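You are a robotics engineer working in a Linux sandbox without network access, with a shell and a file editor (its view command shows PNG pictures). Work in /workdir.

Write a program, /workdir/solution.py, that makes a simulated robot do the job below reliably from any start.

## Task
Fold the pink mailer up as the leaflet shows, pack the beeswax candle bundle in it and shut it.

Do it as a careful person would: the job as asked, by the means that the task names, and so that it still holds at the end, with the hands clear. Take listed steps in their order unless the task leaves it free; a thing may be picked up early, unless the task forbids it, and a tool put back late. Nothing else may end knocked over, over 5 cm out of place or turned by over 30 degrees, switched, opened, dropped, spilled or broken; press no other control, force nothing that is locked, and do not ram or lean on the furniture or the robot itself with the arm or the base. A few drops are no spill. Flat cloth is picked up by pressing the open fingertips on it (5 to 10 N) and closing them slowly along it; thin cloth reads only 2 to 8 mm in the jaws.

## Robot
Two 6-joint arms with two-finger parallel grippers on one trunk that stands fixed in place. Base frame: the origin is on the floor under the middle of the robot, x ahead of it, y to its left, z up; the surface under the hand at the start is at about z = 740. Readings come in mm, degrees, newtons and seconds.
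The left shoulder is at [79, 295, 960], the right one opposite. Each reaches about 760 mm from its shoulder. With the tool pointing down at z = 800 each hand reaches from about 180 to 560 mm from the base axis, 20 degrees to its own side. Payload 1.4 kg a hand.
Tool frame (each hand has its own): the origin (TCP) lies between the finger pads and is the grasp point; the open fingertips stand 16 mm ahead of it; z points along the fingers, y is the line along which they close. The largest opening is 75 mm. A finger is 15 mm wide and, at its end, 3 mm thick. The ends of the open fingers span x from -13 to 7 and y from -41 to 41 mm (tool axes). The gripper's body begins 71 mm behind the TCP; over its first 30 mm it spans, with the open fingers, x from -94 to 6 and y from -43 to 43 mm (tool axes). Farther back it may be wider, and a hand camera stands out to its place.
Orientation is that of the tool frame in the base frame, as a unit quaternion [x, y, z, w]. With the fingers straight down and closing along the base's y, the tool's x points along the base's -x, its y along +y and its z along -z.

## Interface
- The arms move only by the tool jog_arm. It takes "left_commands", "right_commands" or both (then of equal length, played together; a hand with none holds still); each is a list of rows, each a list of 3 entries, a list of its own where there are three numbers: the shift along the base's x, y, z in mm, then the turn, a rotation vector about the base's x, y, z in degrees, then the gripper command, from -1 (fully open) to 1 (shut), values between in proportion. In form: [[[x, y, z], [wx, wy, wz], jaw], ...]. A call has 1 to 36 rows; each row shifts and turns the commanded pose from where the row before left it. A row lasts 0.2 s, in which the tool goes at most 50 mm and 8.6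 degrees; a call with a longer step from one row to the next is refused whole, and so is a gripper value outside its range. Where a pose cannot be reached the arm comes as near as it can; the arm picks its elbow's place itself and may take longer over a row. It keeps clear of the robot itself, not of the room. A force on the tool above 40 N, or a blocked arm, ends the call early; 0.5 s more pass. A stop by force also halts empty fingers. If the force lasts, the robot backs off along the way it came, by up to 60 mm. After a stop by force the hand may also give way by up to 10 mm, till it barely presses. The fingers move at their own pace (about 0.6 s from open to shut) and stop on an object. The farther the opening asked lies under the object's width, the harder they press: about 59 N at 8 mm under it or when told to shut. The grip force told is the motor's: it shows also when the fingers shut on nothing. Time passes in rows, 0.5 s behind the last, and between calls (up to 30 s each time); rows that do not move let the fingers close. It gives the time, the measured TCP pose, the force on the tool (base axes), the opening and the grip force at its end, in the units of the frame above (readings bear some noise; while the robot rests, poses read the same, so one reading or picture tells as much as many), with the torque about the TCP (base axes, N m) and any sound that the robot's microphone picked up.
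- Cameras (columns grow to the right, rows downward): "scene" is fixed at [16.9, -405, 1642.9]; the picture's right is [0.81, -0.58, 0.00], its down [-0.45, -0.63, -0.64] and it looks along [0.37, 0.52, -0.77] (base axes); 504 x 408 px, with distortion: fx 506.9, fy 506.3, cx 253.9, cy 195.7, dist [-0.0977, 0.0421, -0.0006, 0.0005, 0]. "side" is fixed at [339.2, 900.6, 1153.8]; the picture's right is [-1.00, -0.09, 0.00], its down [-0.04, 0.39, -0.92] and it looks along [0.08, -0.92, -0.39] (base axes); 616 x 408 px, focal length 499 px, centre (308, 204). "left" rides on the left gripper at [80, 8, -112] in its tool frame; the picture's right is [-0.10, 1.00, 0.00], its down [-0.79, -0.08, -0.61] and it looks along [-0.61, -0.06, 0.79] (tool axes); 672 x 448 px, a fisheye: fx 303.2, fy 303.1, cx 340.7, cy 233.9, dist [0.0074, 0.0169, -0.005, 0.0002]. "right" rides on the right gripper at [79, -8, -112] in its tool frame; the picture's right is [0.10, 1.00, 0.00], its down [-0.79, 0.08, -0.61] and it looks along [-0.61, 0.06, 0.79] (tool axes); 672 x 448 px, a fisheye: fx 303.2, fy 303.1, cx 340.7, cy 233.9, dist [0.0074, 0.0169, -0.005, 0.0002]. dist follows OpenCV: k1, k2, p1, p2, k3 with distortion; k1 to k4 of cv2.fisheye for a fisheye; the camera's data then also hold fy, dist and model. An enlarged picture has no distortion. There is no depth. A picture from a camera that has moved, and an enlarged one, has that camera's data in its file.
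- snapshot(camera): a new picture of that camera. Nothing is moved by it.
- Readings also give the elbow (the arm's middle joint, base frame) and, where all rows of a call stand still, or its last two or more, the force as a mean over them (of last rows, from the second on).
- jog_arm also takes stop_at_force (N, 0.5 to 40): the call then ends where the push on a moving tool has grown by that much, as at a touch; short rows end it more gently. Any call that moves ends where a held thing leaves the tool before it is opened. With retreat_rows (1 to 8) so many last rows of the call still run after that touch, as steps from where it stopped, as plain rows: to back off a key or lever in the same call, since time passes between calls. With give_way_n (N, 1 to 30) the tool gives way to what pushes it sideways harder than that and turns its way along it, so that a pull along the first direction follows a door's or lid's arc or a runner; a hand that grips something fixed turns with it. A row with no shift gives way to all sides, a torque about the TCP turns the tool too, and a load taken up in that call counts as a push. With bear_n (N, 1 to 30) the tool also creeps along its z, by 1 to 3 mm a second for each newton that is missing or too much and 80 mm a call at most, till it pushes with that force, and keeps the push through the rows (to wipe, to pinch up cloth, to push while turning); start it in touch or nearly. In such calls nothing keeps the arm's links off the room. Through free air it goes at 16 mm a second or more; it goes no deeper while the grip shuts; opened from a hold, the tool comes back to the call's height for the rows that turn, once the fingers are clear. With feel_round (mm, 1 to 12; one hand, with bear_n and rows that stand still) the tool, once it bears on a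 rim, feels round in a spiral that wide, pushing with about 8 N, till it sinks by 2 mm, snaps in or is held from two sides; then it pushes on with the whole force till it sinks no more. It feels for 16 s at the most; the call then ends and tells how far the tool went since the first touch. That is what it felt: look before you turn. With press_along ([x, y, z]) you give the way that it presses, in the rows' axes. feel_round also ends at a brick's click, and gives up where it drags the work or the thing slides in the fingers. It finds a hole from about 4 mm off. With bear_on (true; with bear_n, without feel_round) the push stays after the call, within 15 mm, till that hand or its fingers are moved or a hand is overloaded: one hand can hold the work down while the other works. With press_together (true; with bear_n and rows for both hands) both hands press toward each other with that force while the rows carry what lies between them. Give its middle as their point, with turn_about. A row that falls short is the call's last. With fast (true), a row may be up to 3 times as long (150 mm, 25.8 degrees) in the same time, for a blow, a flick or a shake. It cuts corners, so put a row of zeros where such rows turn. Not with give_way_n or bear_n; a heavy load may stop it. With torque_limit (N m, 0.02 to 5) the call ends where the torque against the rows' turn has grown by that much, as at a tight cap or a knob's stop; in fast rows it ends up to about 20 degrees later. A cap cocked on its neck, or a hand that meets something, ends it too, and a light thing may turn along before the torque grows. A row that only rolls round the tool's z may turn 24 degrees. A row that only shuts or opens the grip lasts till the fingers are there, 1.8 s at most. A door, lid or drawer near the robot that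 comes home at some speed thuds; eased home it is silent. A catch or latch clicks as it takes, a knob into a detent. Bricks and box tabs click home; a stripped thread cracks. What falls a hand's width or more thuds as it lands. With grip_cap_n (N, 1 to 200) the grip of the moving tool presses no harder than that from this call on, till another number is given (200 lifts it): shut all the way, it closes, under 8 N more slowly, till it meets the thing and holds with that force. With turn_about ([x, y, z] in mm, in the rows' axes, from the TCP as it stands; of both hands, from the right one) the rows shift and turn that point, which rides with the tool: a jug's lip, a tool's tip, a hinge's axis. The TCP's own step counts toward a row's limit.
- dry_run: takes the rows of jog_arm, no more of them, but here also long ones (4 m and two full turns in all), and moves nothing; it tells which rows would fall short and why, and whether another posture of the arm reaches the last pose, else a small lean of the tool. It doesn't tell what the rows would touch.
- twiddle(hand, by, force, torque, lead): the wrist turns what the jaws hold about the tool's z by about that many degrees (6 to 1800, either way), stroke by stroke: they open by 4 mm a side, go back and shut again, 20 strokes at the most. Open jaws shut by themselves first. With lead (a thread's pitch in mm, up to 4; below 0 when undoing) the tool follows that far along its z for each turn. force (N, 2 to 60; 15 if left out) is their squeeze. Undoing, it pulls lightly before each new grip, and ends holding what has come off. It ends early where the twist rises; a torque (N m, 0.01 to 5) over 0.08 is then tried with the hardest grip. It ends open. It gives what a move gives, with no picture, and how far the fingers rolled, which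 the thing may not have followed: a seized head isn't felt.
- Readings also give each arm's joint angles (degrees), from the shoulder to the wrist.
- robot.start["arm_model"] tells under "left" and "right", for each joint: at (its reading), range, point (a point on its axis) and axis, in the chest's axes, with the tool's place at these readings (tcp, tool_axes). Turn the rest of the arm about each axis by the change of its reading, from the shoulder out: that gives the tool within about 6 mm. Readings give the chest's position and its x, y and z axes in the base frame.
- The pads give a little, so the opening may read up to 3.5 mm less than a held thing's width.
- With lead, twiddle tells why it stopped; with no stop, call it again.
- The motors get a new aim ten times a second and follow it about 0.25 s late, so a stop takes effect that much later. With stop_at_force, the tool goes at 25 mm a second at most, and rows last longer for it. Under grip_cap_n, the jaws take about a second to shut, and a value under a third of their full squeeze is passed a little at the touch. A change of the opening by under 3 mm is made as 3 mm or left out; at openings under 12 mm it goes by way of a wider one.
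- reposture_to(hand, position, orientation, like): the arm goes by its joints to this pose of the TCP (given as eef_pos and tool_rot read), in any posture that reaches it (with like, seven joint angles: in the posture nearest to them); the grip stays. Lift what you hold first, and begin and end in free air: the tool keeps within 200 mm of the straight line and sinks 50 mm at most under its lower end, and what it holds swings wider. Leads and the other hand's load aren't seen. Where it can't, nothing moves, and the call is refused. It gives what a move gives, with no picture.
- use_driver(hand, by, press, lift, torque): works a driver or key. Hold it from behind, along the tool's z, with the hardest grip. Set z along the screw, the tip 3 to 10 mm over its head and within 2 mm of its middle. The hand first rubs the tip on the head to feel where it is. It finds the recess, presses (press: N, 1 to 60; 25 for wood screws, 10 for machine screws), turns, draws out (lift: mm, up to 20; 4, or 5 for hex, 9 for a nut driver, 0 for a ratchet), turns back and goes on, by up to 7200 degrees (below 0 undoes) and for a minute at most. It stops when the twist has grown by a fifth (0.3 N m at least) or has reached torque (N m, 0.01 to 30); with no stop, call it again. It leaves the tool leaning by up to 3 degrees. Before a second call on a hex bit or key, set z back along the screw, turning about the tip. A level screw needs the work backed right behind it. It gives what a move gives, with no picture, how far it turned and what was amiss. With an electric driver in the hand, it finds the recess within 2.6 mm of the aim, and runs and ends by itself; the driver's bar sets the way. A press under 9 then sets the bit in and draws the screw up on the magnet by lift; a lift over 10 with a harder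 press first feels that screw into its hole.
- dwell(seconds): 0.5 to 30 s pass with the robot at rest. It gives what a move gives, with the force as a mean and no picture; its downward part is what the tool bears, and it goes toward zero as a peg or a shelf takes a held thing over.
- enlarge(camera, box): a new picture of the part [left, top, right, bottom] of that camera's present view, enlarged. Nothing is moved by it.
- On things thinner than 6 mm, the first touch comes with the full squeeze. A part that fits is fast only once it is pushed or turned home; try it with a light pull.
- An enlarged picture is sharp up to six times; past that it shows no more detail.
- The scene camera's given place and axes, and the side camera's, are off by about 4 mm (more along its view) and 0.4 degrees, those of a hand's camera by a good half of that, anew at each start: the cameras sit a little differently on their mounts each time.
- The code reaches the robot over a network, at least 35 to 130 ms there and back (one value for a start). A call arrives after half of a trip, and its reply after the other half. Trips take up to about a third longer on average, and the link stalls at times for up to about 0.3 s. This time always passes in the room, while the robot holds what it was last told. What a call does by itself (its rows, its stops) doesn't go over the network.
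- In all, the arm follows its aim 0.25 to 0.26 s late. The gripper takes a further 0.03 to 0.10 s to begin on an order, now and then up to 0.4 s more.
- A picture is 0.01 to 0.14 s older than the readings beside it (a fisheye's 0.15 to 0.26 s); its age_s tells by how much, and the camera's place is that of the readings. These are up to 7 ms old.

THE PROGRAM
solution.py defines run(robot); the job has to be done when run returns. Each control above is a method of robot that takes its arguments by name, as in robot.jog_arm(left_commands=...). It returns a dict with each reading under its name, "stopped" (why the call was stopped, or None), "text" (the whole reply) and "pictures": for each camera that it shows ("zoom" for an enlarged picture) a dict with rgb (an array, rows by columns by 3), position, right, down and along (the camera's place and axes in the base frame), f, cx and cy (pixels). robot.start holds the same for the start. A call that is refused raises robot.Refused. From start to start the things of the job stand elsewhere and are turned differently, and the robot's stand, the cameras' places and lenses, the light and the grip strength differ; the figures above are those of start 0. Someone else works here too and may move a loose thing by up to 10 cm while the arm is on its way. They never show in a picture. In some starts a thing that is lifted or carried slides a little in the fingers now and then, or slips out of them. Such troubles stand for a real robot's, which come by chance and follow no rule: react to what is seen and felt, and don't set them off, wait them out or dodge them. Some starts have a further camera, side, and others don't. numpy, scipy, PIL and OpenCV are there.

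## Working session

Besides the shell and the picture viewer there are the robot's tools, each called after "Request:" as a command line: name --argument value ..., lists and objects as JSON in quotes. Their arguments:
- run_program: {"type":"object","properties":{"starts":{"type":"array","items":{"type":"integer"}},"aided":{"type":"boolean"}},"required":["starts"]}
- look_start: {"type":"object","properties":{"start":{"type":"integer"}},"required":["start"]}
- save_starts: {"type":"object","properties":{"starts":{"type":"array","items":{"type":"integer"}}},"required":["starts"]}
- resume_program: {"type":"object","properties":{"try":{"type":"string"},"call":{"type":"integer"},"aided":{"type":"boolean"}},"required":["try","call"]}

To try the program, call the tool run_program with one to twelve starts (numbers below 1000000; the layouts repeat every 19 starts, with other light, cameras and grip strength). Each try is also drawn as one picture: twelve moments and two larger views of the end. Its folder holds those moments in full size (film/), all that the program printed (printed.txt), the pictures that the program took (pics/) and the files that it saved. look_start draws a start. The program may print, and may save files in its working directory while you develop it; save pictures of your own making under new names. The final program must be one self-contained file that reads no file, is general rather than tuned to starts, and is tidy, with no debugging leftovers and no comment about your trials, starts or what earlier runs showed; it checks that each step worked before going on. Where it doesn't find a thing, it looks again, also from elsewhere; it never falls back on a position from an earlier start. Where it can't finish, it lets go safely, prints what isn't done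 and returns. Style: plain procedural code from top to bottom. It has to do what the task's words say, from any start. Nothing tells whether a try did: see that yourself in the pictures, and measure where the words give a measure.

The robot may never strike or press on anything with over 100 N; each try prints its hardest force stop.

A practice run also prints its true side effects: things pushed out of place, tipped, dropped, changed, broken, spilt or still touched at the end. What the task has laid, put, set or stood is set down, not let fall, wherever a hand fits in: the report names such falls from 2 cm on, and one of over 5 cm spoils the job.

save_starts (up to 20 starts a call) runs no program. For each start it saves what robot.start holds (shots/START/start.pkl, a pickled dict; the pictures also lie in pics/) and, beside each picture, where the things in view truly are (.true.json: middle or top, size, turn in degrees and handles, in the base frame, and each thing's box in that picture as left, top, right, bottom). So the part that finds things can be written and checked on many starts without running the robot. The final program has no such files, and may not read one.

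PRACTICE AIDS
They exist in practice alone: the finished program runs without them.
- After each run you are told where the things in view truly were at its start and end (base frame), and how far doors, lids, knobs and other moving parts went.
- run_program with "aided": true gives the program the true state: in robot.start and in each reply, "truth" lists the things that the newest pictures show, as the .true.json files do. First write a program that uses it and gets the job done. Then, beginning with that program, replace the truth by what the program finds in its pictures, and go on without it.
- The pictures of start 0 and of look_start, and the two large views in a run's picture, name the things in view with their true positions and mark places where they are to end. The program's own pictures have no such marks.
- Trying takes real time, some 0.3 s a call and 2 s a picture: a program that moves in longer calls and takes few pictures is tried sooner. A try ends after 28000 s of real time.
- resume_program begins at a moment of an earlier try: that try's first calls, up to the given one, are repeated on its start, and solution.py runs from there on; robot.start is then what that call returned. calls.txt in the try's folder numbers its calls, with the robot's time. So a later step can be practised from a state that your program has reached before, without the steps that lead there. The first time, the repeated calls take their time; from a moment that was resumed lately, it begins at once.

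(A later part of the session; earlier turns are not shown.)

```bash
cd /workdir; cat src/a_model.py src/b_arm.py
```

```text
import re

import cv2
import numpy as np
from scipy.spatial.transform import Rotation

TABLE = 740.0
CARD = 2.6
PRESS = 22.0
JOINTS = [0, 1, 3, 4, 5, 6]
STIFFNESS = np.array([80, 80, 80, 11.5, 10, 10])
PLAY = [0.1, 0.12, 0.15, 0.3, 0.3, 0.3]
TIP = np.array([0, 0, 16.0])
UP = np.array([0, 0, 1.0])
DOWN = np.diag([-1.0, 1, -1])
HAND_CORNERS = np.array([(x, y * k, z) for k in (-1, 1) for x, y, z in (
    (0, 38, 0), (-94, 50, -65), (6, 50, -65), (-94, 43, -100), (104, 22, -120), (104, 22, -155), (-73, 29, -150),
    (-73, 29, -215), (-15, 29, -215))])

S = {}
ARM = {}
BELIEF = {}


class Trouble(Exception):
    """A step that could not be done."""


# ---------------------------------------------------------------- rotations

def cross(a, b):
    return np.array([a[1] * b[2] - a[2] * b[1], a[2] * b[0] - a[0] * b[2], a[0] * b[1] - a[1] * b[0]])


def about(axis, radians):
    x, y, z = axis
    k = np.array([[0, -z, y], [z, 0, -x], [-y, x, 0]])
    return np.eye(3) + np.sin(radians) * k + (1 - np.cos(radians)) * k @ k


def yawed(degrees):
    return about(UP, np.radians(degrees))


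def turned(vector):
    return Rotation.from_rotvec(np.radians(vector)).as_matrix()


def turn_of(matrix):
    return np.degrees(Rotation.from_matrix(matrix).as_rotvec())


def angle_about(axis, a, b):
    return np.arctan2(axis @ cross(a, b), a @ b - (a @ axis) * (b @ axis))


def wrap(degrees):
    return (degrees + 180) % 360 - 180


def cos(degrees):
    return np.cos(np.radians(degrees))


def sin(degrees):
    return np.sin(np.radians(degrees))


# ---------------------------------------------------------------- the mailer

def both_halves(half):
    return half + [(-u, v) for u, v in half[::-1]]


def rim_of(outline):
    """Points along an outline, about 5 mm apart, and the way along it at each."""
    points, ways = [], []
    for a, b in zip(outline, np.roll(outline, -1, 0)):
        length = np.linalg.norm(b - a)
        count = int(length / 5.5)
        points += [a + (b - a) * (k + 0.5) / count for k in range(count)]
        ways += [(b - a) / length] * count
    return np.c_[points, np.full(len(points), CARD / 2)], np.c_[ways, np.zeros(len(ways))]


def covers(panel, points):
    """Which of these points of the flat blank lie on a panel."""
    u, v = np.clip((points[:, :2] + 275) * 2 + 0.5, 0, 1099).astype(int).T
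    return panel["filled"][v, u] > 0


def build_panels():
    """Each panel's parent, crease (a point and the way out from it) and outline in the flat blank."""
    ear = [(92.4, 57.4), (139.3, 57.4), (143.2, 61.4), (143.2, 87.3), (118.3, 101.6), (92.4, 103.6)]
    inner = [(153.7, 51.7), (203.7, 48.7), (203.7, 41), (206.7, 37), (206.7, 20), (203.7, 17)]
    wing = [(84.6, 108.7), (91.5, 109.7), (97.5, 113), (105.5, 119.5), (113.5, 129.6), (120.5, 141),
            (127.2, 153), (127.2, 189.7), (84.6, 204.3)]
    table = {
        "base": (None, (0, 0), (0, 1), both_halves([(95.7, -54), (95.7, 54)])),
        "front": ("base", (0, -54), (0, -1),
                  both_halves([(4, -95.2), (9.5, -100), (11, -105.4), (93.6, -105.4), (93.6, -54)])),
        "back": ("base", (0, 54), (0, 1), both_halves([(93.6, 54), (93.6, 104.9)])),
        "lid": ("back", (0, 104.9), (0, 1), both_halves([(85.7, 104.9), (85.7, 209.7)])),
        "tuck": ("lid", (0, 209.7), (0, 1),
                 both_halves([(80.4, 209.7), (80.4, 234), (78.6, 242.5), (74, 249.7), (66.8, 254.3), (58.4, 256)]))}
    for side, k in (("left", -1), ("right", 1)):
        for name, parent, crease, outline in (
                ("front ear", "front", 92.4, [(u, -v) for u, v in ear]),
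                ("back ear", "back", 92.4, ear),
                ("wing", "lid", 84.6, wing),
                ("outer", "base", 95.7, [(95.7, -55.9), (146.7, -55.9), (146.7, 55.9), (95.7, 55.9)]),
                ("top", side + " outer", 146.7, [(146.7, -51.7), (153.7, -51.7), (153.7, 51.7), (146.7, 51.7)]),
                ("inner", side + " top", 153.7, inner + [(u, -v) for u, v in inner[::-1]])):
            table[side + " " + name] = (parent, (k * crease, 0), (k, 0), [(k * u, v) for u, v in outline])
    panels = {}
    for name, (parent, crease, out, outline) in table.items():
        outline = np.array(outline, float)
        if cv2.contourArea(outline.astype("f4"), oriented=True) < 0:
            outline = outline[::-1]
        filled = cv2.fillPoly(np.zeros((1100, 1100), "u1"), [((outline + 275) * 32).astype("i4")], 1, shift=4)
        panels[name] = dict(parent=parent, crease=np.array([*crease, CARD / 2]), axis=cross((*out, 0), UP),
                            outline=outline, rim=rim_of(outline), filled=filled)
    for name, panel in panels.items():
        beside = panel["rim"][0] + 0.8 * np.cross(panel["rim"][1], UP)
        panel["cut"] = ~np.any([covers(neighbour, beside) for key, neighbour in panels.items()
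                                if key == panel["parent"] or neighbour["parent"] == name], axis=0)
    return panels


PANELS = build_panels()
FOLDS = list(PANELS)[1:]


def hinges_of(name):
    """The panels whose creases carry this panel, its own among them."""
    return [] if name == "base" else hinges_of(PANELS[name]["parent"]) + [name]


def limits(name):
    """The least and the greatest angle at which a fold can rest."""
    kinds = dict(lid=(-40, 91.5), tuck=(-22, 100), wing=(-22, 105), ear=(-25, 110), outer=(-4, 91))
    return kinds.get(name.split()[-1], (-4, 125))


def panel_places():
    """For each panel the turn and shift that carry it from the flat blank to where it is in the base frame."""
    places = {"base": box_frame()}
    for name, panel in PANELS.items():
        if panel["parent"]:
            turn, shift = places[panel["parent"]]
            fold = about(panel["axis"], np.radians(angle(name)))
            places[name] = (turn @ fold, shift + turn @ (panel["crease"] - fold @ panel["crease"]))
    return places


# ---------------------------------------------------------------- what is believed

def start_belief():
    """One vector with a covariance holds the mailer's place and folds and the errors of cameras and arms."""
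    spreads = {"place": [300, 300, 100], "play": PLAY, **{name: [0.5] for name in FOLDS}}
    for camera in ("scene", "side"):
        spreads[camera] = [3, 3, 6, 0.4, 0.4, 0.4]
    for hand in ("left", "right"):
        spreads.update({hand: [1.5, 1.5, 2.5, 0.25, 0.25, 0.25], hand + " joints": [1, 1.5, 2, 2.5, 2.5, 2.5],
                        hand + " shift": [6, 2, 2]})
    ends = np.cumsum([len(spread) for spread in spreads.values()])
    BELIEF.update(slot={name: slice(end - len(spread), end) for (name, spread), end in zip(spreads.items(), ends)},
                  mean=np.zeros(ends[-1]), cov=np.diag(np.concatenate(list(spreads.values())) ** 2.0),
                  locked={name for name in FOLDS if name.endswith(("outer", "top", "inner"))})


def value(name):
    return BELIEF["mean"][BELIEF["slot"][name]]


def doubt(name):
    return np.sqrt(np.diag(BELIEF["cov"])[BELIEF["slot"][name]])


def expect(name, mean, spread):
    """Something has changed, unless it is locked: it is now about there, within that spread."""
    if name not in BELIEF["locked"]:
        slot = BELIEF["slot"][name]
        BELIEF["mean"][slot] = mean
        BELIEF["cov"][slot, slot] += np.diag(np.ones(slot.stop - slot.start) * np.square(spread))


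def settled(name, mean, spread):
    """Something is now about there, whatever was believed before."""
    if name not in BELIEF["locked"]:
        slot = BELIEF["slot"][name]
        BELIEF["cov"][slot, :] = BELIEF["cov"][:, slot] = 0
        expect(name, mean, spread)


def angle(name):
    return value(name)[0]


def box_frame():
    x, y, yaw = value("place")
    return yawed(yaw), np.array([x, y, TABLE])


def from_box(point):
    axes, centre = box_frame()
    return centre + np.asarray(point, float) @ axes.T


def to_box(point):
    axes, centre = box_frame()
    return (point - centre) @ axes


# ---------------------------------------------------------------- the arms

def read_pose(reading, hand):
    return np.array(reading[hand + "_eef_pos"]), Rotation.from_quat(reading[hand + "_tool_rot"]).as_matrix()


def read_joints(reading, hand):
    return np.radians(reading[hand + "_joint angles"])[JOINTS]


def read_chain(start, hand):
    model = start["arm_model"][hand]
    chest, origin = np.array(start["chest axes"]).T, np.array(start["chest position"])
    axes = np.array(model["axis"])[JOINTS] @ chest.T
    axes /= np.linalg.norm(axes, axis=1)[:, None]
    points = np.array(model["point"])[JOINTS] @ chest.T + origin
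    return dict(at=np.radians(model["at"])[JOINTS], range=np.radians(model["range"])[JOINTS], points=points,
                axes=axes, wrist=points[5] + axes[5] * ((points[4] - points[5]) @ axes[5]),
                tcp=chest @ np.array(model["tcp"]) + origin,
                tool=Rotation.from_matrix(chest @ np.array(model["tool_axes"]).T).as_matrix())


def forward(chain, q):
    """The TCP, the tool's axes, the Jacobian and a point on each joint's axis."""
    turn, shift, points, axes = np.eye(3), np.zeros(3), [], []
    for point, axis, angle in zip(chain["points"], chain["axes"], q - chain["at"]):
        points.append(turn @ point + shift)
        axes.append(turn @ axis)
        step = about(axis, angle)
        turn, shift = turn @ step, shift + turn @ (point - step @ point)
    tcp, points, axes = turn @ chain["tcp"] + shift, np.array(points), np.array(axes)
    return tcp, turn @ chain["tool"], np.vstack([np.cross(axes, tcp - points).T, axes.T]), points


def inverse(chain, tcp, tool):
    """The joint angles for a pose, elbow up, or None beyond the arm's length."""
    axes, points = chain["axes"], chain["points"]
    turn = tool @ chain["tool"].T
    wrist = tcp + turn @ (chain["wrist"] - chain["tcp"])
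    swing = angle_about(axes[0], chain["wrist"] - points[0], wrist - points[0])
    undo = about(axes[0], -swing)
    turn, wrist = undo @ turn, undo @ (wrist - points[0]) + points[0]
    along = turn @ axes[5]
    sway = np.sign(axes[1] @ cross(axes[4], axes[5])) * (
        np.arcsin(np.clip(axes[1] @ along, -1, 1)) - np.arcsin(axes[1] @ axes[5]))
    swayed = about(axes[4], sway)
    pitch = angle_about(axes[1], swayed @ axes[5], along)
    pitched = about(axes[1], pitch)
    roll = angle_about(axes[5], axes[4], (pitched @ swayed).T @ turn @ axes[4])
    span = wrist - pitched @ (chain["wrist"] - points[3]) - points[1]
    upper, lower = points[2] - points[1], points[3] - points[2]
    bend = (span @ span - upper @ upper - lower @ lower) / (2 * np.linalg.norm(upper) * np.linalg.norm(lower))
    if abs(bend) > 1:
        return None
    elbow = np.arccos(bend) - angle_about(axes[1], upper, lower)
    shoulder = angle_about(axes[1], upper + about(axes[1], elbow) @ lower, span)
    q = chain["at"] + [swing, shoulder, elbow, pitch - shoulder - elbow, sway, roll]
    middle = chain["range"].mean(1)
    return (q - middle + np.pi) % (2 * np.pi) - np.pi + middle


def start_arms():
    S["clicks"] = 0
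    for hand in ("left", "right"):
        reading = S["reading"]
        ARM[hand] = dict(chain=read_chain(reading, hand), command=read_pose(reading, hand),
                         q=read_joints(reading, hand), gap=75.0, push=np.zeros(6), heading=np.zeros(6),
                         strain=np.zeros(6), checks=3)


def fingertips(hand, q):
    tcp, tool = forward(ARM[hand]["chain"], q + np.radians(value(hand + " joints")))[:2]
    return tcp + value(hand + " shift") + tool @ TIP, tool


def measured(hand):
    return fingertips(hand, read_joints(S["reading"], hand))


def pose(tip, tool, gap=None, push=None):
    """A pose of the point between the fingertips, with the opening and the force and torque to exert there."""
    return dict(tip=np.array(tip, float), tool=tool, gap=gap, push=np.zeros(6) if push is None else push)


def aimed(hand):
    arm = ARM[hand]
    return pose(*fingertips(hand, arm["q"]), arm["gap"], arm["push"])


def joints_for(hand, goal, spare=1.5):
    arm = ARM[hand]
    q = inverse(arm["chain"], goal["tip"] - value(hand + " shift") - goal["tool"] @ TIP, goal["tool"])
    if q is None:
        return None
    q = q - np.radians(value(hand + " joints"))
    low, high = arm["chain"]["range"].T
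    return q if np.degrees(np.minimum(q - low, high - q).min()) > spare else None


def lead_of(arm):
    """How far the joints' command has to lead to make up for friction, sag and the wanted push."""
    tcp, tool, jacobian, points = forward(arm["chain"], arm["q"])
    weight = np.zeros(6)
    for joint, place, mass in ((1, points[1:3].mean(0), 1.5), (2, points[2:4].mean(0), 1.0), (3, points[4], 0.45),
                               (4, points[5], 0.4), (5, tcp + tool @ [-44, 0, -110], 0.7)):
        weight[:joint + 1] += (jacobian[3:].T * np.cross(place - points, -0.00981 * mass * UP)).sum(1)[:joint + 1]
    friction = np.array([0.3, 0.45, 0.1, 1, 1, 0.8]) + np.array([0, 0.115, 0.165, 0.3, 0.2, 0]) * abs(weight)
    sag = np.array([0, 0.025, 0.03, 0.08, 0, 0]) * weight
    force, torque = arm["push"][:3], arm["push"][3:] + cross(tool @ TIP, arm["push"][:3])
    return (np.radians(friction * arm["heading"] - sag) + arm["strain"]
            + jacobian.T @ np.r_[force, torque] / 1000 / STIFFNESS)


def row_to(hand, goal):
    arm = ARM[hand]
    q = joints_for(hand, goal)
    if q is None:
        raise Trouble(f"the {hand} hand cannot reach {goal['tip'].round()}")
    arm["heading"] = np.clip(arm["heading"] + np.degrees(q - arm["q"]) * [12, 4, 5, 5, 5, 5], -1, 1)
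    arm.update(q=q, push=goal["push"], gap=goal["gap"])
    tcp, tool = forward(arm["chain"], q + lead_of(arm))[:2]
    last_tcp, last_tool = arm["command"]
    shift, turn = tcp - last_tcp, turn_of(tool @ last_tool.T)
    excess = max(1, np.linalg.norm(shift) / 49, np.linalg.norm(turn) / 8.5)
    shift, turn = shift / excess, turn / excess
    arm["command"] = (last_tcp + shift, turned(turn) @ last_tool)
    return [shift.tolist(), turn.tolist(), float(np.clip(1 - goal["gap"] / 37.5, -1, 1))]


def in_steps(hand, goals, step, swivel):
    """The poses, one a row, on straight lines through the goals."""
    last, steps = aimed(hand), []
    for goal in goals:
        turn = turn_of(goal["tool"] @ last["tool"].T)
        gap = last["gap"] if goal["gap"] is None else goal["gap"]
        count = 1 + int(max(np.linalg.norm(goal["tip"] - last["tip"]) / step, np.linalg.norm(turn) / swivel,
                            np.linalg.norm((goal["push"] - last["push"])[:3]) / 5))
        for part in np.arange(1, count + 1) / count:
            steps.append(pose(last["tip"] + part * (goal["tip"] - last["tip"]), turned(part * turn) @ last["tool"],
                              gap, last["push"] + part * (goal["push"] - last["push"])))
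        last = steps[-1]
    return steps


def note(reading):
    """Keeps the newest readings and counts the clicks that were heard."""
    S["reading"] = reading
    S["clicks"] += "".join(re.findall(r"heard: .*", reading["text"])).count("click")
    return reading


def wait(seconds):
    note(S["robot"].dwell(seconds=seconds))


def check_way(hand, limit):
    if np.linalg.norm(measured(hand)[0] - aimed(hand)["tip"]) > limit:
        raise Trouble(f"something is in the way of the {hand} hand")


def check_command(hand):
    """In free air the hand's offset from its aim tells where the robot's command truly is, which a stop blurs."""
    arm = ARM[hand]
    check_way(hand, 30)
    ahead = np.clip(read_joints(S["reading"], hand) - arm["q"], -0.05, 0.05) * (abs(arm["heading"]) > 0.99)
    shift, turn = np.split(forward(arm["chain"], arm["q"])[2] @ ahead * max(1 / (arm["checks"] + 1.2), 0.25), 2)
    tcp, tool = arm["command"]
    arm.update(command=(tcp + shift, turned(np.degrees(turn)) @ tool), checks=arm["checks"] + 1)


def move(ways, step=30, swivel=7, rest=1, free=False, holding=False, **options):
    """Takes the hands through their lists of poses together; free says that they end in free air.

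    It goes on after a jolt on a resting hand, and after card has slipped off fingers that were not to hold it.
    """
    steps = {hand: in_steps(hand, goals, step, swivel) for hand, goals in ways.items()}
    first, count, jolts = 0, max(map(len, steps.values())) + rest, 0
    for hand, goals in steps.items():
        for goal in goals:
            if joints_for(hand, goal) is None:
                raise Trouble(f"the {hand} hand cannot reach {goal['tip'].round()}")
    while first < count:
        rows = {hand + "_commands": [row_to(hand, goals[min(k, len(goals) - 1)])
                                     for k in range(first, min(first + 36, count))]
                for hand, goals in steps.items()}
        reading = note(S["robot"].jog_arm(**rows, **options))
        stop = reading["stopped"] or "out of reach" * ("out of reach" in reading["text"])
        if not stop:
            first += 36
            continue
        pressing = {hand: [aimed(hand)] for hand in ARM if hand not in ways and ARM[hand]["push"].any()}
        for hand, arm in ARM.items():
            q = np.clip(read_joints(reading, hand), *(arm["chain"]["range"] + [0.03, -0.03]).T)
            arm.update(command=read_pose(reading, hand), q=q, push=np.zeros(6), strain=np.zeros(6), checks=0)
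        row = re.search(r"row (\d+) \((left|right) hand", stop)
        jolts += "left the tool" not in stop
        if not row or not (row[2] in pressing and jolts < 3 or "left the tool" in stop and not holding):
            raise Trouble(f"a move ended early: {stop}")
        if pressing:
            move(pressing)
        first += int(row[1])
        count = max(count, first + 1)
    if free:
        for hand in ways:
            check_command(hand)


def steer(hand, goals, step=5, limit=6):
    """Follows the poses closely against a load of up to so many newtons more than their push.

    After each short step the lag of the soft joints is added to their command, till the hand is next eased.
    """
    arm = ARM[hand]
    most = limit * np.array([0.5, 0.5, 0.4, 0.2, 0.2, 0.06]) / STIFFNESS
    for goal in in_steps(hand, goals, step, 5):
        move({hand: [goal]}, rest=0)
        arm["strain"] = np.clip(arm["strain"] + 0.7 * (arm["q"] - read_joints(S["reading"], hand)), -most, most)


def ease(hand):
    ARM[hand]["strain"] = np.zeros(6)


def opening(hand):
    return S["reading"][hand + "_gripper_width"]


def lifted(goal, height):
    """That pose without its push and higher by so much."""
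    return pose(goal["tip"] + height * UP, goal["tool"], goal["gap"])


def raised(hand, height, gap=None):
    return dict(lifted(aimed(hand), height), gap=gap)


def drawn_back(goal, length):
    """That pose without its push and drawn back along the fingers."""
    return pose(goal["tip"] - length * goal["tool"][:, 2], goal["tool"], goal["gap"])


def other(hand):
    return "right" if hand == "left" else "left"


def sign(hand):
    return 1 if hand == "left" else -1


def at(side, point, roll, lean=(0, 0), gap=0.0, finger=None, push=(0, 0, 0), share=1.0):
    """A pose in the mailer's axes, mirrored in u where side is -1.

    roll is the way that the fingers' slanted edges face, lean the way that the wrist leans in degrees.
    With finger, a direction, the point and share of the push are those of the fingertip on that side.
    """
    flip, axes = np.array([side, 1, 1]), box_frame()[0]
    tilt = turned(cross(UP, np.array([*lean, 0]) * flip))
    tool = axes @ tilt @ yawed(90 + side * (roll - 90)) @ DOWN
    reach = np.zeros(3)
    if finger is not None:
        reach = tool[:, 1] * gap / 2 * np.sign(tool[:, 1] @ axes @ (np.array([*finger, 0]) * flip))
    force = axes @ (np.array(push) * flip)
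    return pose(from_box(np.array(point) * flip) - reach, tool, gap, np.r_[force, cross(reach * share, force)])


def standing(hand, tip, heading, push):
    """Shut fingers on a point of the base frame; they lean as the reach asks."""
    home = np.array([60 - tip[0], sign(hand) * 300 - tip[1], 0])
    span = np.linalg.norm(home)
    slant = home / span * np.clip((span - 410) / 4, 0, 35) + [np.clip((300 - tip[0]) / 2.5, 0, 40), 0, 0]
    return pose(tip, turned(cross(UP, slant)) @ yawed(heading) @ DOWN, 0.0, np.r_[push, 0, 0, 0])


def within_reach(hand, goals):
    """Whether the joints allow all these poses and the hand's command keeps clear of the trunk's beam."""
    for goal in goals:
        q = joints_for(hand, goal, 3)
        if q is None:
            return False
        tip, tool = fingertips(hand, q + lead_of(dict(ARM[hand], q=q, push=goal["push"], heading=0)))
        x, y, z = (tip + HAND_CORNERS @ tool.T).T
        if np.hypot(np.maximum(x - 150, 0), np.maximum(abs(z - 875) - 45, 0)).min() < 30:
            return False
    return True


def parked(hand):
    return pose((300, 400 if hand == "left" else -340, 930), yawed(sign(hand) * 10) @ DOWN)
```

```bash
cd /workdir; sed -n 1,440p src/d_steps.py
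```

```text
# ---------------------------------------------------------------- small deeds

def bent(name, degrees, spread, shift=4):
    """A flap has been worked on, which may also have shifted the mailer."""
    shaken(shift, 1.5)
    expect(name, degrees, spread)


def hover(hand, aim):
    """Takes the hand to a pose over the mailer and looks, till the mailer is found to lie still."""
    for _ in range(3):
        goal = aim()
        higher = max(aimed(hand)["tip"][2] - goal["tip"][2] - 40, 0)
        above = [pose(goal["tip"] + part * higher * UP, goal["tool"], goal["gap"]) for part in (1, 0.6, 0.3)]
        move({hand: [step for step in above if within_reach(hand, [step])][:1] + [goal]}, rest=2, free=True)
        if look(hand) < 12:
            return
    raise Trouble("the mailer does not stay in place")


def hold(hand, side, point, roll, lean, press=20, floor=0):
    """Presses the fingers on the card or the table, so that the other hand can work on the mailer."""
    aside = np.array(point) + 0.2 * np.array(lean)
    hover(hand, lambda: at(side, (*aside, 100), roll, lean))
    move({hand: [at(side, (*aside, floor + 25), roll, lean)]}, step=20)
    move({hand: [at(side, (*point, floor + 7), roll, lean)]}, step=7, free=True)
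    move({hand: [at(side, (*point, floor + 2), roll, lean, push=(0, 0, -press))]}, step=3)
    print('hold', err(hand))  #D


def stroke(hand, path, press):
    """The poses that take pressed fingers along a path on the table, flat side first, or None out of reach."""
    ways = np.gradient(path, axis=0)
    ways /= np.linalg.norm(ways, axis=1)[:, None]
    rear = np.degrees(np.arctan2(*-ways.mean(0)[1::-1]))
    for heading in rear + np.array([0, 30, -30, 60, -60, 90, -90, 120, -120]):
        goals = [standing(hand, point, heading, press * (0.55 * way - UP)) for point, way in zip(path, ways)]
        above = [pose(goal["tip"] + 60 * UP, goal["tool"]) for goal in (goals[0], goals[-1])]
        if within_reach(hand, above + goals):
            return goals
    return None


def slide(hand, goals):
    """Sets the fingers down at the first of these poses, takes them through the others and lifts them."""
    tip, tool, push = goals[0]["tip"], goals[0]["tool"], goals[0]["push"]
    move({hand: [pose(tip + 60 * UP, tool, 0), pose(tip + 25 * UP, tool)]})
    move({hand: [pose(tip + 6 * UP, tool)]}, step=7, free=True)
    move({hand: [pose(tip, tool, push=push * [0, 0, 1, 0, 0, 0])]}, step=3)
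    print('z', end=' ')  #D
    for k in range(1, len(goals), 2):
        print((measured(hand)[0][2] - TABLE).round(1), end=' ')  #D
        move({hand: goals[k:k + 2]}, step=10)
    print((measured(hand)[0][2] - TABLE).round(1), err(hand))  #D
    move({hand: [raised(hand, 1), raised(hand, 60)]})


def drag_blank(shift):
    """Draws the flat blank over the table, pressing on its middle line."""
    spots = from_box([(0, v, 2) for v in (0, 30, 80, 130, 170)])
    for part in (1, 0.6, 0.3):
        for spot in spots[np.argsort(abs(spots[:, 0] + shift[0] / 2 - 350))]:
            hand = "left" if spot[1] + part * shift[1] / 2 > 0 else "right"
            goals = stroke(hand, np.linspace(spot, spot + part * shift, 5), 12)
            if goals:
                slide(hand, goals)
                return hand
    raise Trouble("the blank lies out of reach")


def go_home(hand, way_out=()):
    """Follows the way out as far as the arm can and goes on to the parking place, by the joints if need be."""
    way = []
    for step in in_steps(hand, way_out, 25, 7):
        if joints_for(hand, step) is None:
            break
        way.append(step)
    rest = in_steps(hand, way + [parked(hand)], 30, 7)[len(way):]
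    if any(joints_for(hand, step) is None for step in rest):
        low, high = ARM[hand]["chain"]["range"].T
        start = np.clip(joints_for(hand, way[-1]) if way else ARM[hand]["q"], low + 0.04, high - 0.04)
        rest = [pose(*fingertips(hand, q)) for q in np.linspace(start, joints_for(hand, parked(hand)), 25)]
    move({hand: way + rest})


def let_go(hand):
    """Takes the push off, draws the fingers back along their length and parks the hand."""
    ease(hand)
    clear = raised(hand, 15)
    go_home(hand, [raised(hand, 1), clear, lifted(drawn_back(clear, 60), 50)])


def is_parked(hand):
    return np.linalg.norm(aimed(hand)["tip"] - parked(hand)["tip"]) < 30


def park():
    """Takes both hands away, the one that holds the mailer down last."""
    for hand in sorted(ARM, key=lambda name: ARM[name]["push"].any()):
        if ARM[hand]["push"].any():
            let_go(hand)
        elif not is_parked(hand):
            go_home(hand)
    S["hold"] = None


def view_from(hand, *guesses):
    """Looks at the whole mailer from high beside it."""
    move({hand: [pose((310, sign(hand) * 240, 925), yawed(-30 * sign(hand)) @ DOWN)]}, rest=2)
    look(hand, *guesses)


def bear(hand, press, push=(0, 0, 0)):
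    """Changes the force with which a hand holds the mailer down."""
    move({hand: [dict(aimed(hand), push=np.r_[box_frame()[0] @ push - press * UP, 0, 0, 0])]}, rest=0)


def pinch_pose(flap, tilt, gap, z, press=0, share=1.0, inset=17, inward=0):
    out = flap["out"]
    return at(1, (*(flap["crease"] - inset * out), z), flap["roll"], -tilt * out, gap, -out, (*-inward * out, -press), share)


def pinch_rise(hand, flap):
    """The tilts through which the hand can take a pinched flap up, each with the poses to hold and to leave it."""
    wide, rise = flap["length"] + 23, []
    for tilt in range(0, 52, 3):
        held = pinch_pose(flap, tilt, flap["length"] + 17 * cos(tilt), 1, PRESS - tilt / 10, inward=5)
        leaving = [pinch_pose(flap, tilt, wide - 5, 1, 8, 1, 12), pinch_pose(flap, tilt - 5, wide, 1, 3, 1, 12),
                   pinch_pose(flap, tilt - 5, wide, 4, inset=12), pinch_pose(flap, tilt / 2, wide, 70, inset=4)]
        if not within_reach(hand, [held, *leaving]):
            break
        rise.append((held, leaving))
    return rise


def pinch_up(hand, flap):
    """Raises a flap some way: one finger stands on the card behind the crease, the other takes the edge up.

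    It goes in short steps, since the jaws need time to follow the edge.
    """
    wide = flap["length"] + 23
    hover(hand, lambda: pinch_pose(flap, 0, wide, 70))
    start, rise = max(angle(flap["name"]), 0), pinch_rise(hand, flap)
    span = flap["length"] * cos(start) - start / 15
    if len(rise) < 8:
        raise Trouble(f"the {flap['name']} is out of reach")
    move({hand: [pinch_pose(flap, -2, wide, 25)]})
    move({hand: [pinch_pose(flap, -2, wide, 7)]}, step=7, free=True)
    move({hand: [pinch_pose(flap, -2, wide, 3), pinch_pose(flap, -2, wide, 1, 10, 0.5)]}, step=3)
    pressed = pinch_pose(flap, -2, span + 17, 1, PRESS, 0.72, inward=4)
    move({hand: [pinch_pose(flap, -2, span + 17, 1, 10, 0.5), pressed]})
    move({hand: [dict(pressed, gap=span + 10)]}, rest=0, grip_cap_n=15)
    print(f"w{opening(hand)-span:.1f},g{S['reading'][hand+'_finger_force']:.0f}", end=' ')  #D
    bent(flap["name"], start + 25, 15)
    for held, leaving in rise[:max(len(rise) - int(start / 4), 8)]:
        move({hand: [dict(held, gap=span - 14)]}, rest=0)
        print(f"{tru(flap['name']):.0f}g{S['reading'][hand+'_finger_force']:.0f}", end=' ')  #D
        if S["reading"][hand + "_finger_force"] < 2:
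            break
    wait(2)
    print(f"a{tru(flap['name']):.0f}", err(hand))  #D
    move({hand: leaving[:2]}, rest=2, grip_cap_n=200)
    move({hand: leaving[2:]}, rest=2)
    if MOCK(): value(flap["name"])[:] = 31  #D
    look(hand)
    show('pinched')  #D


def over_bundle(centre, heading, lean, height, gap=None):
    """The right hand's pose across a bundle whose one end points along the heading."""
    return pose((*centre, TABLE + height), yawed(heading) @ turned([0, lean, 0]) @ DOWN, gap)


def easy_grip(bundle):
    """The heading and lean in which the right hand reaches a bundle best."""
    centre, yaw = bundle["centre"], bundle["yaw"]
    outward = np.degrees(np.arctan2(centre[1] + 300, centre[0] - 60))
    heading = outward / 2 + wrap(2 * (yaw - outward / 2)) / 2
    lean = np.clip((340 - centre[0]) / 3, 0, 30) * cos(heading)
    return heading, lean - np.clip((np.hypot(centre[0] - 60, centre[1] + 300) - 430) / 3, 0, 30) * cos(heading - outward)


def packing_grip(bundle):
    """The heading and lean in which the right hand can take a bundle into the mailer."""
    return 20 + wrap(2 * (bundle["yaw"] - 20)) / 2, -20


def way_to_bundle(bundle, grip):
    """The poses in which the right hand views a bundle, stands over it and grips it."""
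    heading, lean = grip(bundle)
    back = (lean - 10) * np.array([cos(heading), sin(heading)])
    return [over_bundle(bundle["centre"] + part * back, heading, lean, height, 75) for part, height in ((1, 85), (0, 50), (0, 8))]


def search_bundle():
    """Looks for the bundle with the fixed camera and, till it shows whole, with the right hand from several places."""
    bundle = find_bundle(take_picture("scene"))
    for y, heading in ((-340, 0), (-200, -30), (-200, 30), (-60, 30)):
        if not (bundle and bundle["whole"]):
            move({"right": [pose((300, y, 930), yawed(heading) @ DOWN, 75)]}, rest=2, free=True)
            bundle = find_bundle(take_picture("right")) or bundle
    if not bundle:
        raise Trouble("the bundle is not seen")
    return bundle


def grip_bundle(above, grip):
    """Brings the hand down round the bundle, shuts it and lifts it."""
    move({"right": [above]}, free=True)
    move({"right": [grip]}, step=12)
    if measured("right")[0][2] > aimed("right")["tip"][2] + 9:
        raise Trouble("a finger came down on the bundle")
    move({"right": [raised("right", 0, 0)]}, rest=6, grip_cap_n=22)
    print('bundle grip', opening("right"))  #D
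    move({"right": [raised("right", 27)]}, step=15, holding=True)


def take_bundle(wanted):
    """Looks at the bundle from above, grips it across its middle and lifts it; gives the kind of grip and its lean."""
    bundle = search_bundle()
    for _ in range(4):
        grip = wanted if within_reach("right", way_to_bundle(bundle, wanted)) else easy_grip
        move({"right": way_to_bundle(bundle, grip)[:1]}, rest=2, free=True)
        last, bundle = bundle, find_bundle(take_picture("right")) or search_bundle()
        print('bundle', bundle['centre'], round(bundle['yaw']), bundle['whole'], S['true']['bundle'], grip.__name__, last['centre'])  #D
        if bundle["whole"] and np.linalg.norm(bundle["centre"] - last["centre"]) < 20:
            break
    grip_bundle(*way_to_bundle(bundle, grip)[1:])
    return grip, grip(bundle)[1]


def holds_bundle():
    return 44 < opening("right") < 58 and S["reading"]["right_finger_force"] > 4


def put_bundle(grip):
    """Lowers the bundle to where the hand has that pose, and lets go."""
    move({"right": [lifted(grip, 24)]}, step=20, holding=True)
    steer("right", [lifted(grip, 10)], 5, 3)
    if MOCK(): S["reading"]["right_gripper_width"] = 50  #D
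    if not holds_bundle():
        raise Trouble("the bundle is not in the hand")
    move({"right": [grip]}, step=6)
    print('put', err('right'))  #D
    if measured("right")[0][2] > grip["tip"][2] + 17 or S.pop('sab2', 0):
        raise Trouble("the bundle has caught on something")
    move({"right": [dict(grip, gap=60)]}, rest=3, grip_cap_n=200)
    move({"right": [raised("right", 45)]}, step=15)
    ease("right")


def set_aside():
    put_bundle(over_bundle(S["aside"], 0, take_bundle(easy_grip)[1], 7))
    S["laid aside"] = True


def in_mailer(point, gap=None):
    return at(1, point, 180, (20, -11), gap)


def bundle_inside():
    """Looks into the mailer with the right hand; gives the bundle's place in it, or None."""
    move({"right": [at(1, (20, -45, 170), 180, (0, -15), 75)]}, rest=2, free=True)
    shaken(5)
    picture = take_picture("right")
    follow(picture)
    bundle = find_bundle(picture)
    move({"right": [at(1, (20, -45, 170), 180, (10, -15), 66)]})
    if bundle:
        u, v, _ = to_box(np.r_[bundle["centre"], TABLE])
        print('inside', np.r_[u, v], bundle['yaw'], bundle['whole'], (np.array(S['true']['bundle'][:3]) - S['true']['box'][:3]) @ yawed(S['true']['box'][3]))  #D
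        if bundle["whole"] and abs(u) < 25 and abs(v) < 35 and abs(wrap(2 * (bundle["yaw"] - value("place")[2]))) < 50:
            return u, v
    return None


def bring_bundle(lean):
    """Carries the held bundle over the walls into the mailer; should that fail, it is not let fall but laid back."""
    way = [in_mailer(point) for point in ((220, -30, 35), (190, -30, 84), (0, -30, 84), (0, 7, 84))]
    try:
        view_from("left")
        S["inside"] = None
        move({"right": way, "left": [parked("left")]}, step=20, holding=True)
        S['sab2'] = S.pop('sab1', 0) and not MOCK()  #D
        put_bundle(in_mailer((0, 7, 11)))
    except Trouble:
        if holds_bundle():
            ease("right")
            u, _, z = to_box(aimed("right")["tip"])
            if u < 180:
                move({"right": [raised("right", 90 - z), *way[2::-1]]}, step=20, holding=True)
            put_bundle(over_bundle(S["aside"], 0, lean, 7))
        raise


def pack():
    """Lays the bundle in the mailer's middle, clear of the wings' way.

    One that is inside already is shifted, and one that lies awkwardly is first laid aside anew.
    """
    if not (S["inside"] and lies_at(S["facing"], 6)):
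        face_mailer()
    inside = S["inside"] is not False and bundle_inside()
    if inside:
        move({"right": [in_mailer((inside[0], -20, 90), 66)]})
        grip_bundle(in_mailer((*inside, 53), 66), in_mailer((*inside, 11), 66))
        put_bundle(in_mailer((0, 7, 11)))
    else:
        park()
        grip, lean = take_bundle(packing_grip)
        if grip is not packing_grip:
            put_bundle(over_bundle(S["aside"], 0, lean, 7))
            return
        bring_bundle(lean)
    move({"right": [raised("right", 30), at(1, (10, -35, 120), 180, (20, -20), 60)]})
    S["inside"] = bundle_inside()


def flap_at(name, along, roll, wide=66, depth=24):
    """The place on a flap of the flat blank where a hand works, with the roll, opening and depth of its grip."""
    panel = PANELS[name]
    out = cross(UP, panel["axis"])[:2]
    crease = panel["crease"][:2] + along * abs(panel["axis"][:2])
    length = ((panel["outline"] - crease) @ out).max()
    return dict(name=name, crease=crease, out=out, length=length, roll=roll, wide=wide, depth=depth)


def on_flap(flap, radius, degrees, gap=None, press=0):
    """Fingers in line with a flap that stands at that angle, their tips at that distance from its crease."""
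    point = (*(flap["crease"] + radius * cos(degrees) * flap["out"]), CARD + radius * sin(degrees))
    return at(1, point, flap["roll"], (90 - degrees) * flap["out"], gap, push=(0, 0, -press))


def stand_up(hand, flap):
    """Shuts upright fingers on a raised flap and rises with it; gives the tips' distance from the crease."""
    length, wide, start = flap["length"], flap["wide"], angle(flap["name"])
    depth = min(length * sin(start) - 3.5, flap["depth"])

    def grip(degrees, gap, spare, z=0):
        point = flap["crease"] + (length * cos(degrees) + spare - gap / 2) * flap["out"]
        return at(1, (*point, CARD / 2 + length * sin(degrees) - depth + z), flap["roll"], gap=gap)

    hover(hand, lambda: grip(start, wide, 12, 89 - flap["depth"]))
    move({hand: [grip(start, wide, 12, 25)]})
    move({hand: [grip(start, wide, 12)]}, step=6, free=True)
    widest = depth * cos(start) / sin(start) + 4
    way = [grip(start, gap, (gap - widest) / 5) for gap in np.linspace(wide, widest, 5)[1:]]
    for gap in np.arange(widest - 4, 13, -4):
        way.append(dict(grip(np.degrees(np.arctan2(depth, gap - 3)), gap, 0, 1), gap=gap - 3))
    move({hand: way + [on_flap(flap, length - depth, 90, 0)]}, step=5, rest=3)
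    print(err(hand))  #D
    if opening(hand) < 0.8:
        raise Trouble(f"the fingers missed the {flap['name']}")
    return length - depth


def carry_poses(grip, flap, goal):
    """The poses that take a grip on a flap along as the mailer goes to a new place (x, y, yaw).

    They allow for the way that the flap pushes the mailer as it is let go.
    """
    turn = wrap(goal[2] - value("place")[2])
    end = np.array([*goal[:2], TABLE]) + yawed(turn) @ (grip["tip"] - from_box((*-10 * flap["out"], 0)))
    return [pose(grip["tip"] + part * (end - grip["tip"]), yawed(part * turn) @ grip["tool"]) for part in np.linspace(0, 1, 7)]


def choose_handle(station):
    """A hand and a place on a flap that serve to raise that flap and to carry the blank by it."""
    if value("place")[2] > -72:
        flaps = [flap_at("front", along, 0) for along in (25, -25, 50, -50, 72)]
    else:
        flaps = [flap_at("right wing", 167, 90), flap_at("right back ear", 76, 90)]
    choices = [(len(pinch_rise(hand, flap)), hand, flap) for flap in flaps for hand in ARM if within_reach(hand, [
        pinch_pose(flap, 0, 70, 70), pinch_pose(flap, -2, 66, 1, PRESS, 0.7), pinch_pose(flap, 0, 75, 65, inset=4),
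        *carry_poses(on_flap(flap, 30, 90), flap, station)])]
    steps, *choice = max(choices, key=lambda each: each[0], default=[0])
    return choice if steps > 13 else None


def carry(hand, flap, goal):
    """Slides the mailer to a new place (x, y, yaw) by a raised flap."""
    stand_up(hand, flap)
    move({hand: carry_poses(raised(hand, 2), flap, goal)}, step=15, swivel=5)
    show('carried');print(err(hand))  #D
    now, out = aimed(hand), yawed(goal[2]) @ (*flap["out"], 0)
    move({hand: [pose(now["tip"] + 0.38 * (flap["wide"] - 24) * out, now["tool"], flap["wide"] - 10)]}, step=6, rest=2)
    move({hand: [raised(hand, 65)]}, step=15)
    bent(flap["name"], max(angle(flap["name"]), 48), 6)
    expect("place", goal, [10, 10, 3])
    look(hand)


def pinch_across(flap):
    """Pinches up the front wall or the tuck, once the blank is back in its place should it have strayed."""
    if len(pinch_rise("left", flap)) < 14:
        fetch_blank()
        park()
    pinch_up("left", flap)


def fold_front():
    """Bends the front wall far over, so that it springs back to upright."""
    flap = flap_at("front", 25, 0)
    fold_to("front", 28, pinch_across, flap)
    radius = stand_up("left", flap)
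    move({"left": [on_flap(flap, radius, a, None, (a - 80) / 14) for a in np.linspace(90, 150, 9)]}, swivel=4, rest=2)
    wait(8)
    show('overfolded', only=('front',));print(err('left'))  #D
    move({"left": [on_flap(flap, radius, a) for a in np.linspace(150, 105, 7)]}, swivel=5, rest=0)
    move({"left": [on_flap(flap, radius, 100, 50)]}, rest=2)
    move({"left": [raised("left", 65)]}, step=15, rest=2)
    bent("front", 85, 6, 6)
    for name in ("left front ear", "right front ear"):
        expect(name, -10, 5)
    look("left")


def on_tuck(radius, degrees, lean=0, force=0, gap=None):
    """The left hand's grip on the tuck where the back wall and lid stand at that angle."""
    way, finger = np.array([0, cos(degrees), sin(degrees)]), np.array([0, -sin(lean), cos(lean)])
    return at(1, (10, 54, CARD) + 155 * way + radius * finger, 0, (0, -lean), gap, push=force * cross((1, 0, 0), way))


def swing_way(radius):
    """The poses that take the lid far over by its tuck and those that bring it back upright, or None out of reach."""
    for lean in range(24, 5, -3):
        over = [on_tuck(radius, a, lean * max(a - 60, 0) / 92, min(a / 30 - 1, 3)) for a in range(44, 153, 6)]
        back = [on_tuck(radius, a, lean * (a - 86) / 60) for a in range(140, 85, -6)]
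        if within_reach("left", [*over, *back]):
            return over, back
    return None


def grip_tuck():
    """Shuts the left hand on the tuck, whether the lid lies flat or stands up; gives the tips' way from its crease."""
    if angle("back") + angle("lid") < 10:
        return stand_up("left", flap_at("tuck", 10, 0))

    def grip(spare, gap):
        lean = np.clip(90 - angle("back") - angle("lid") - angle("tuck"), -20, 45)
```

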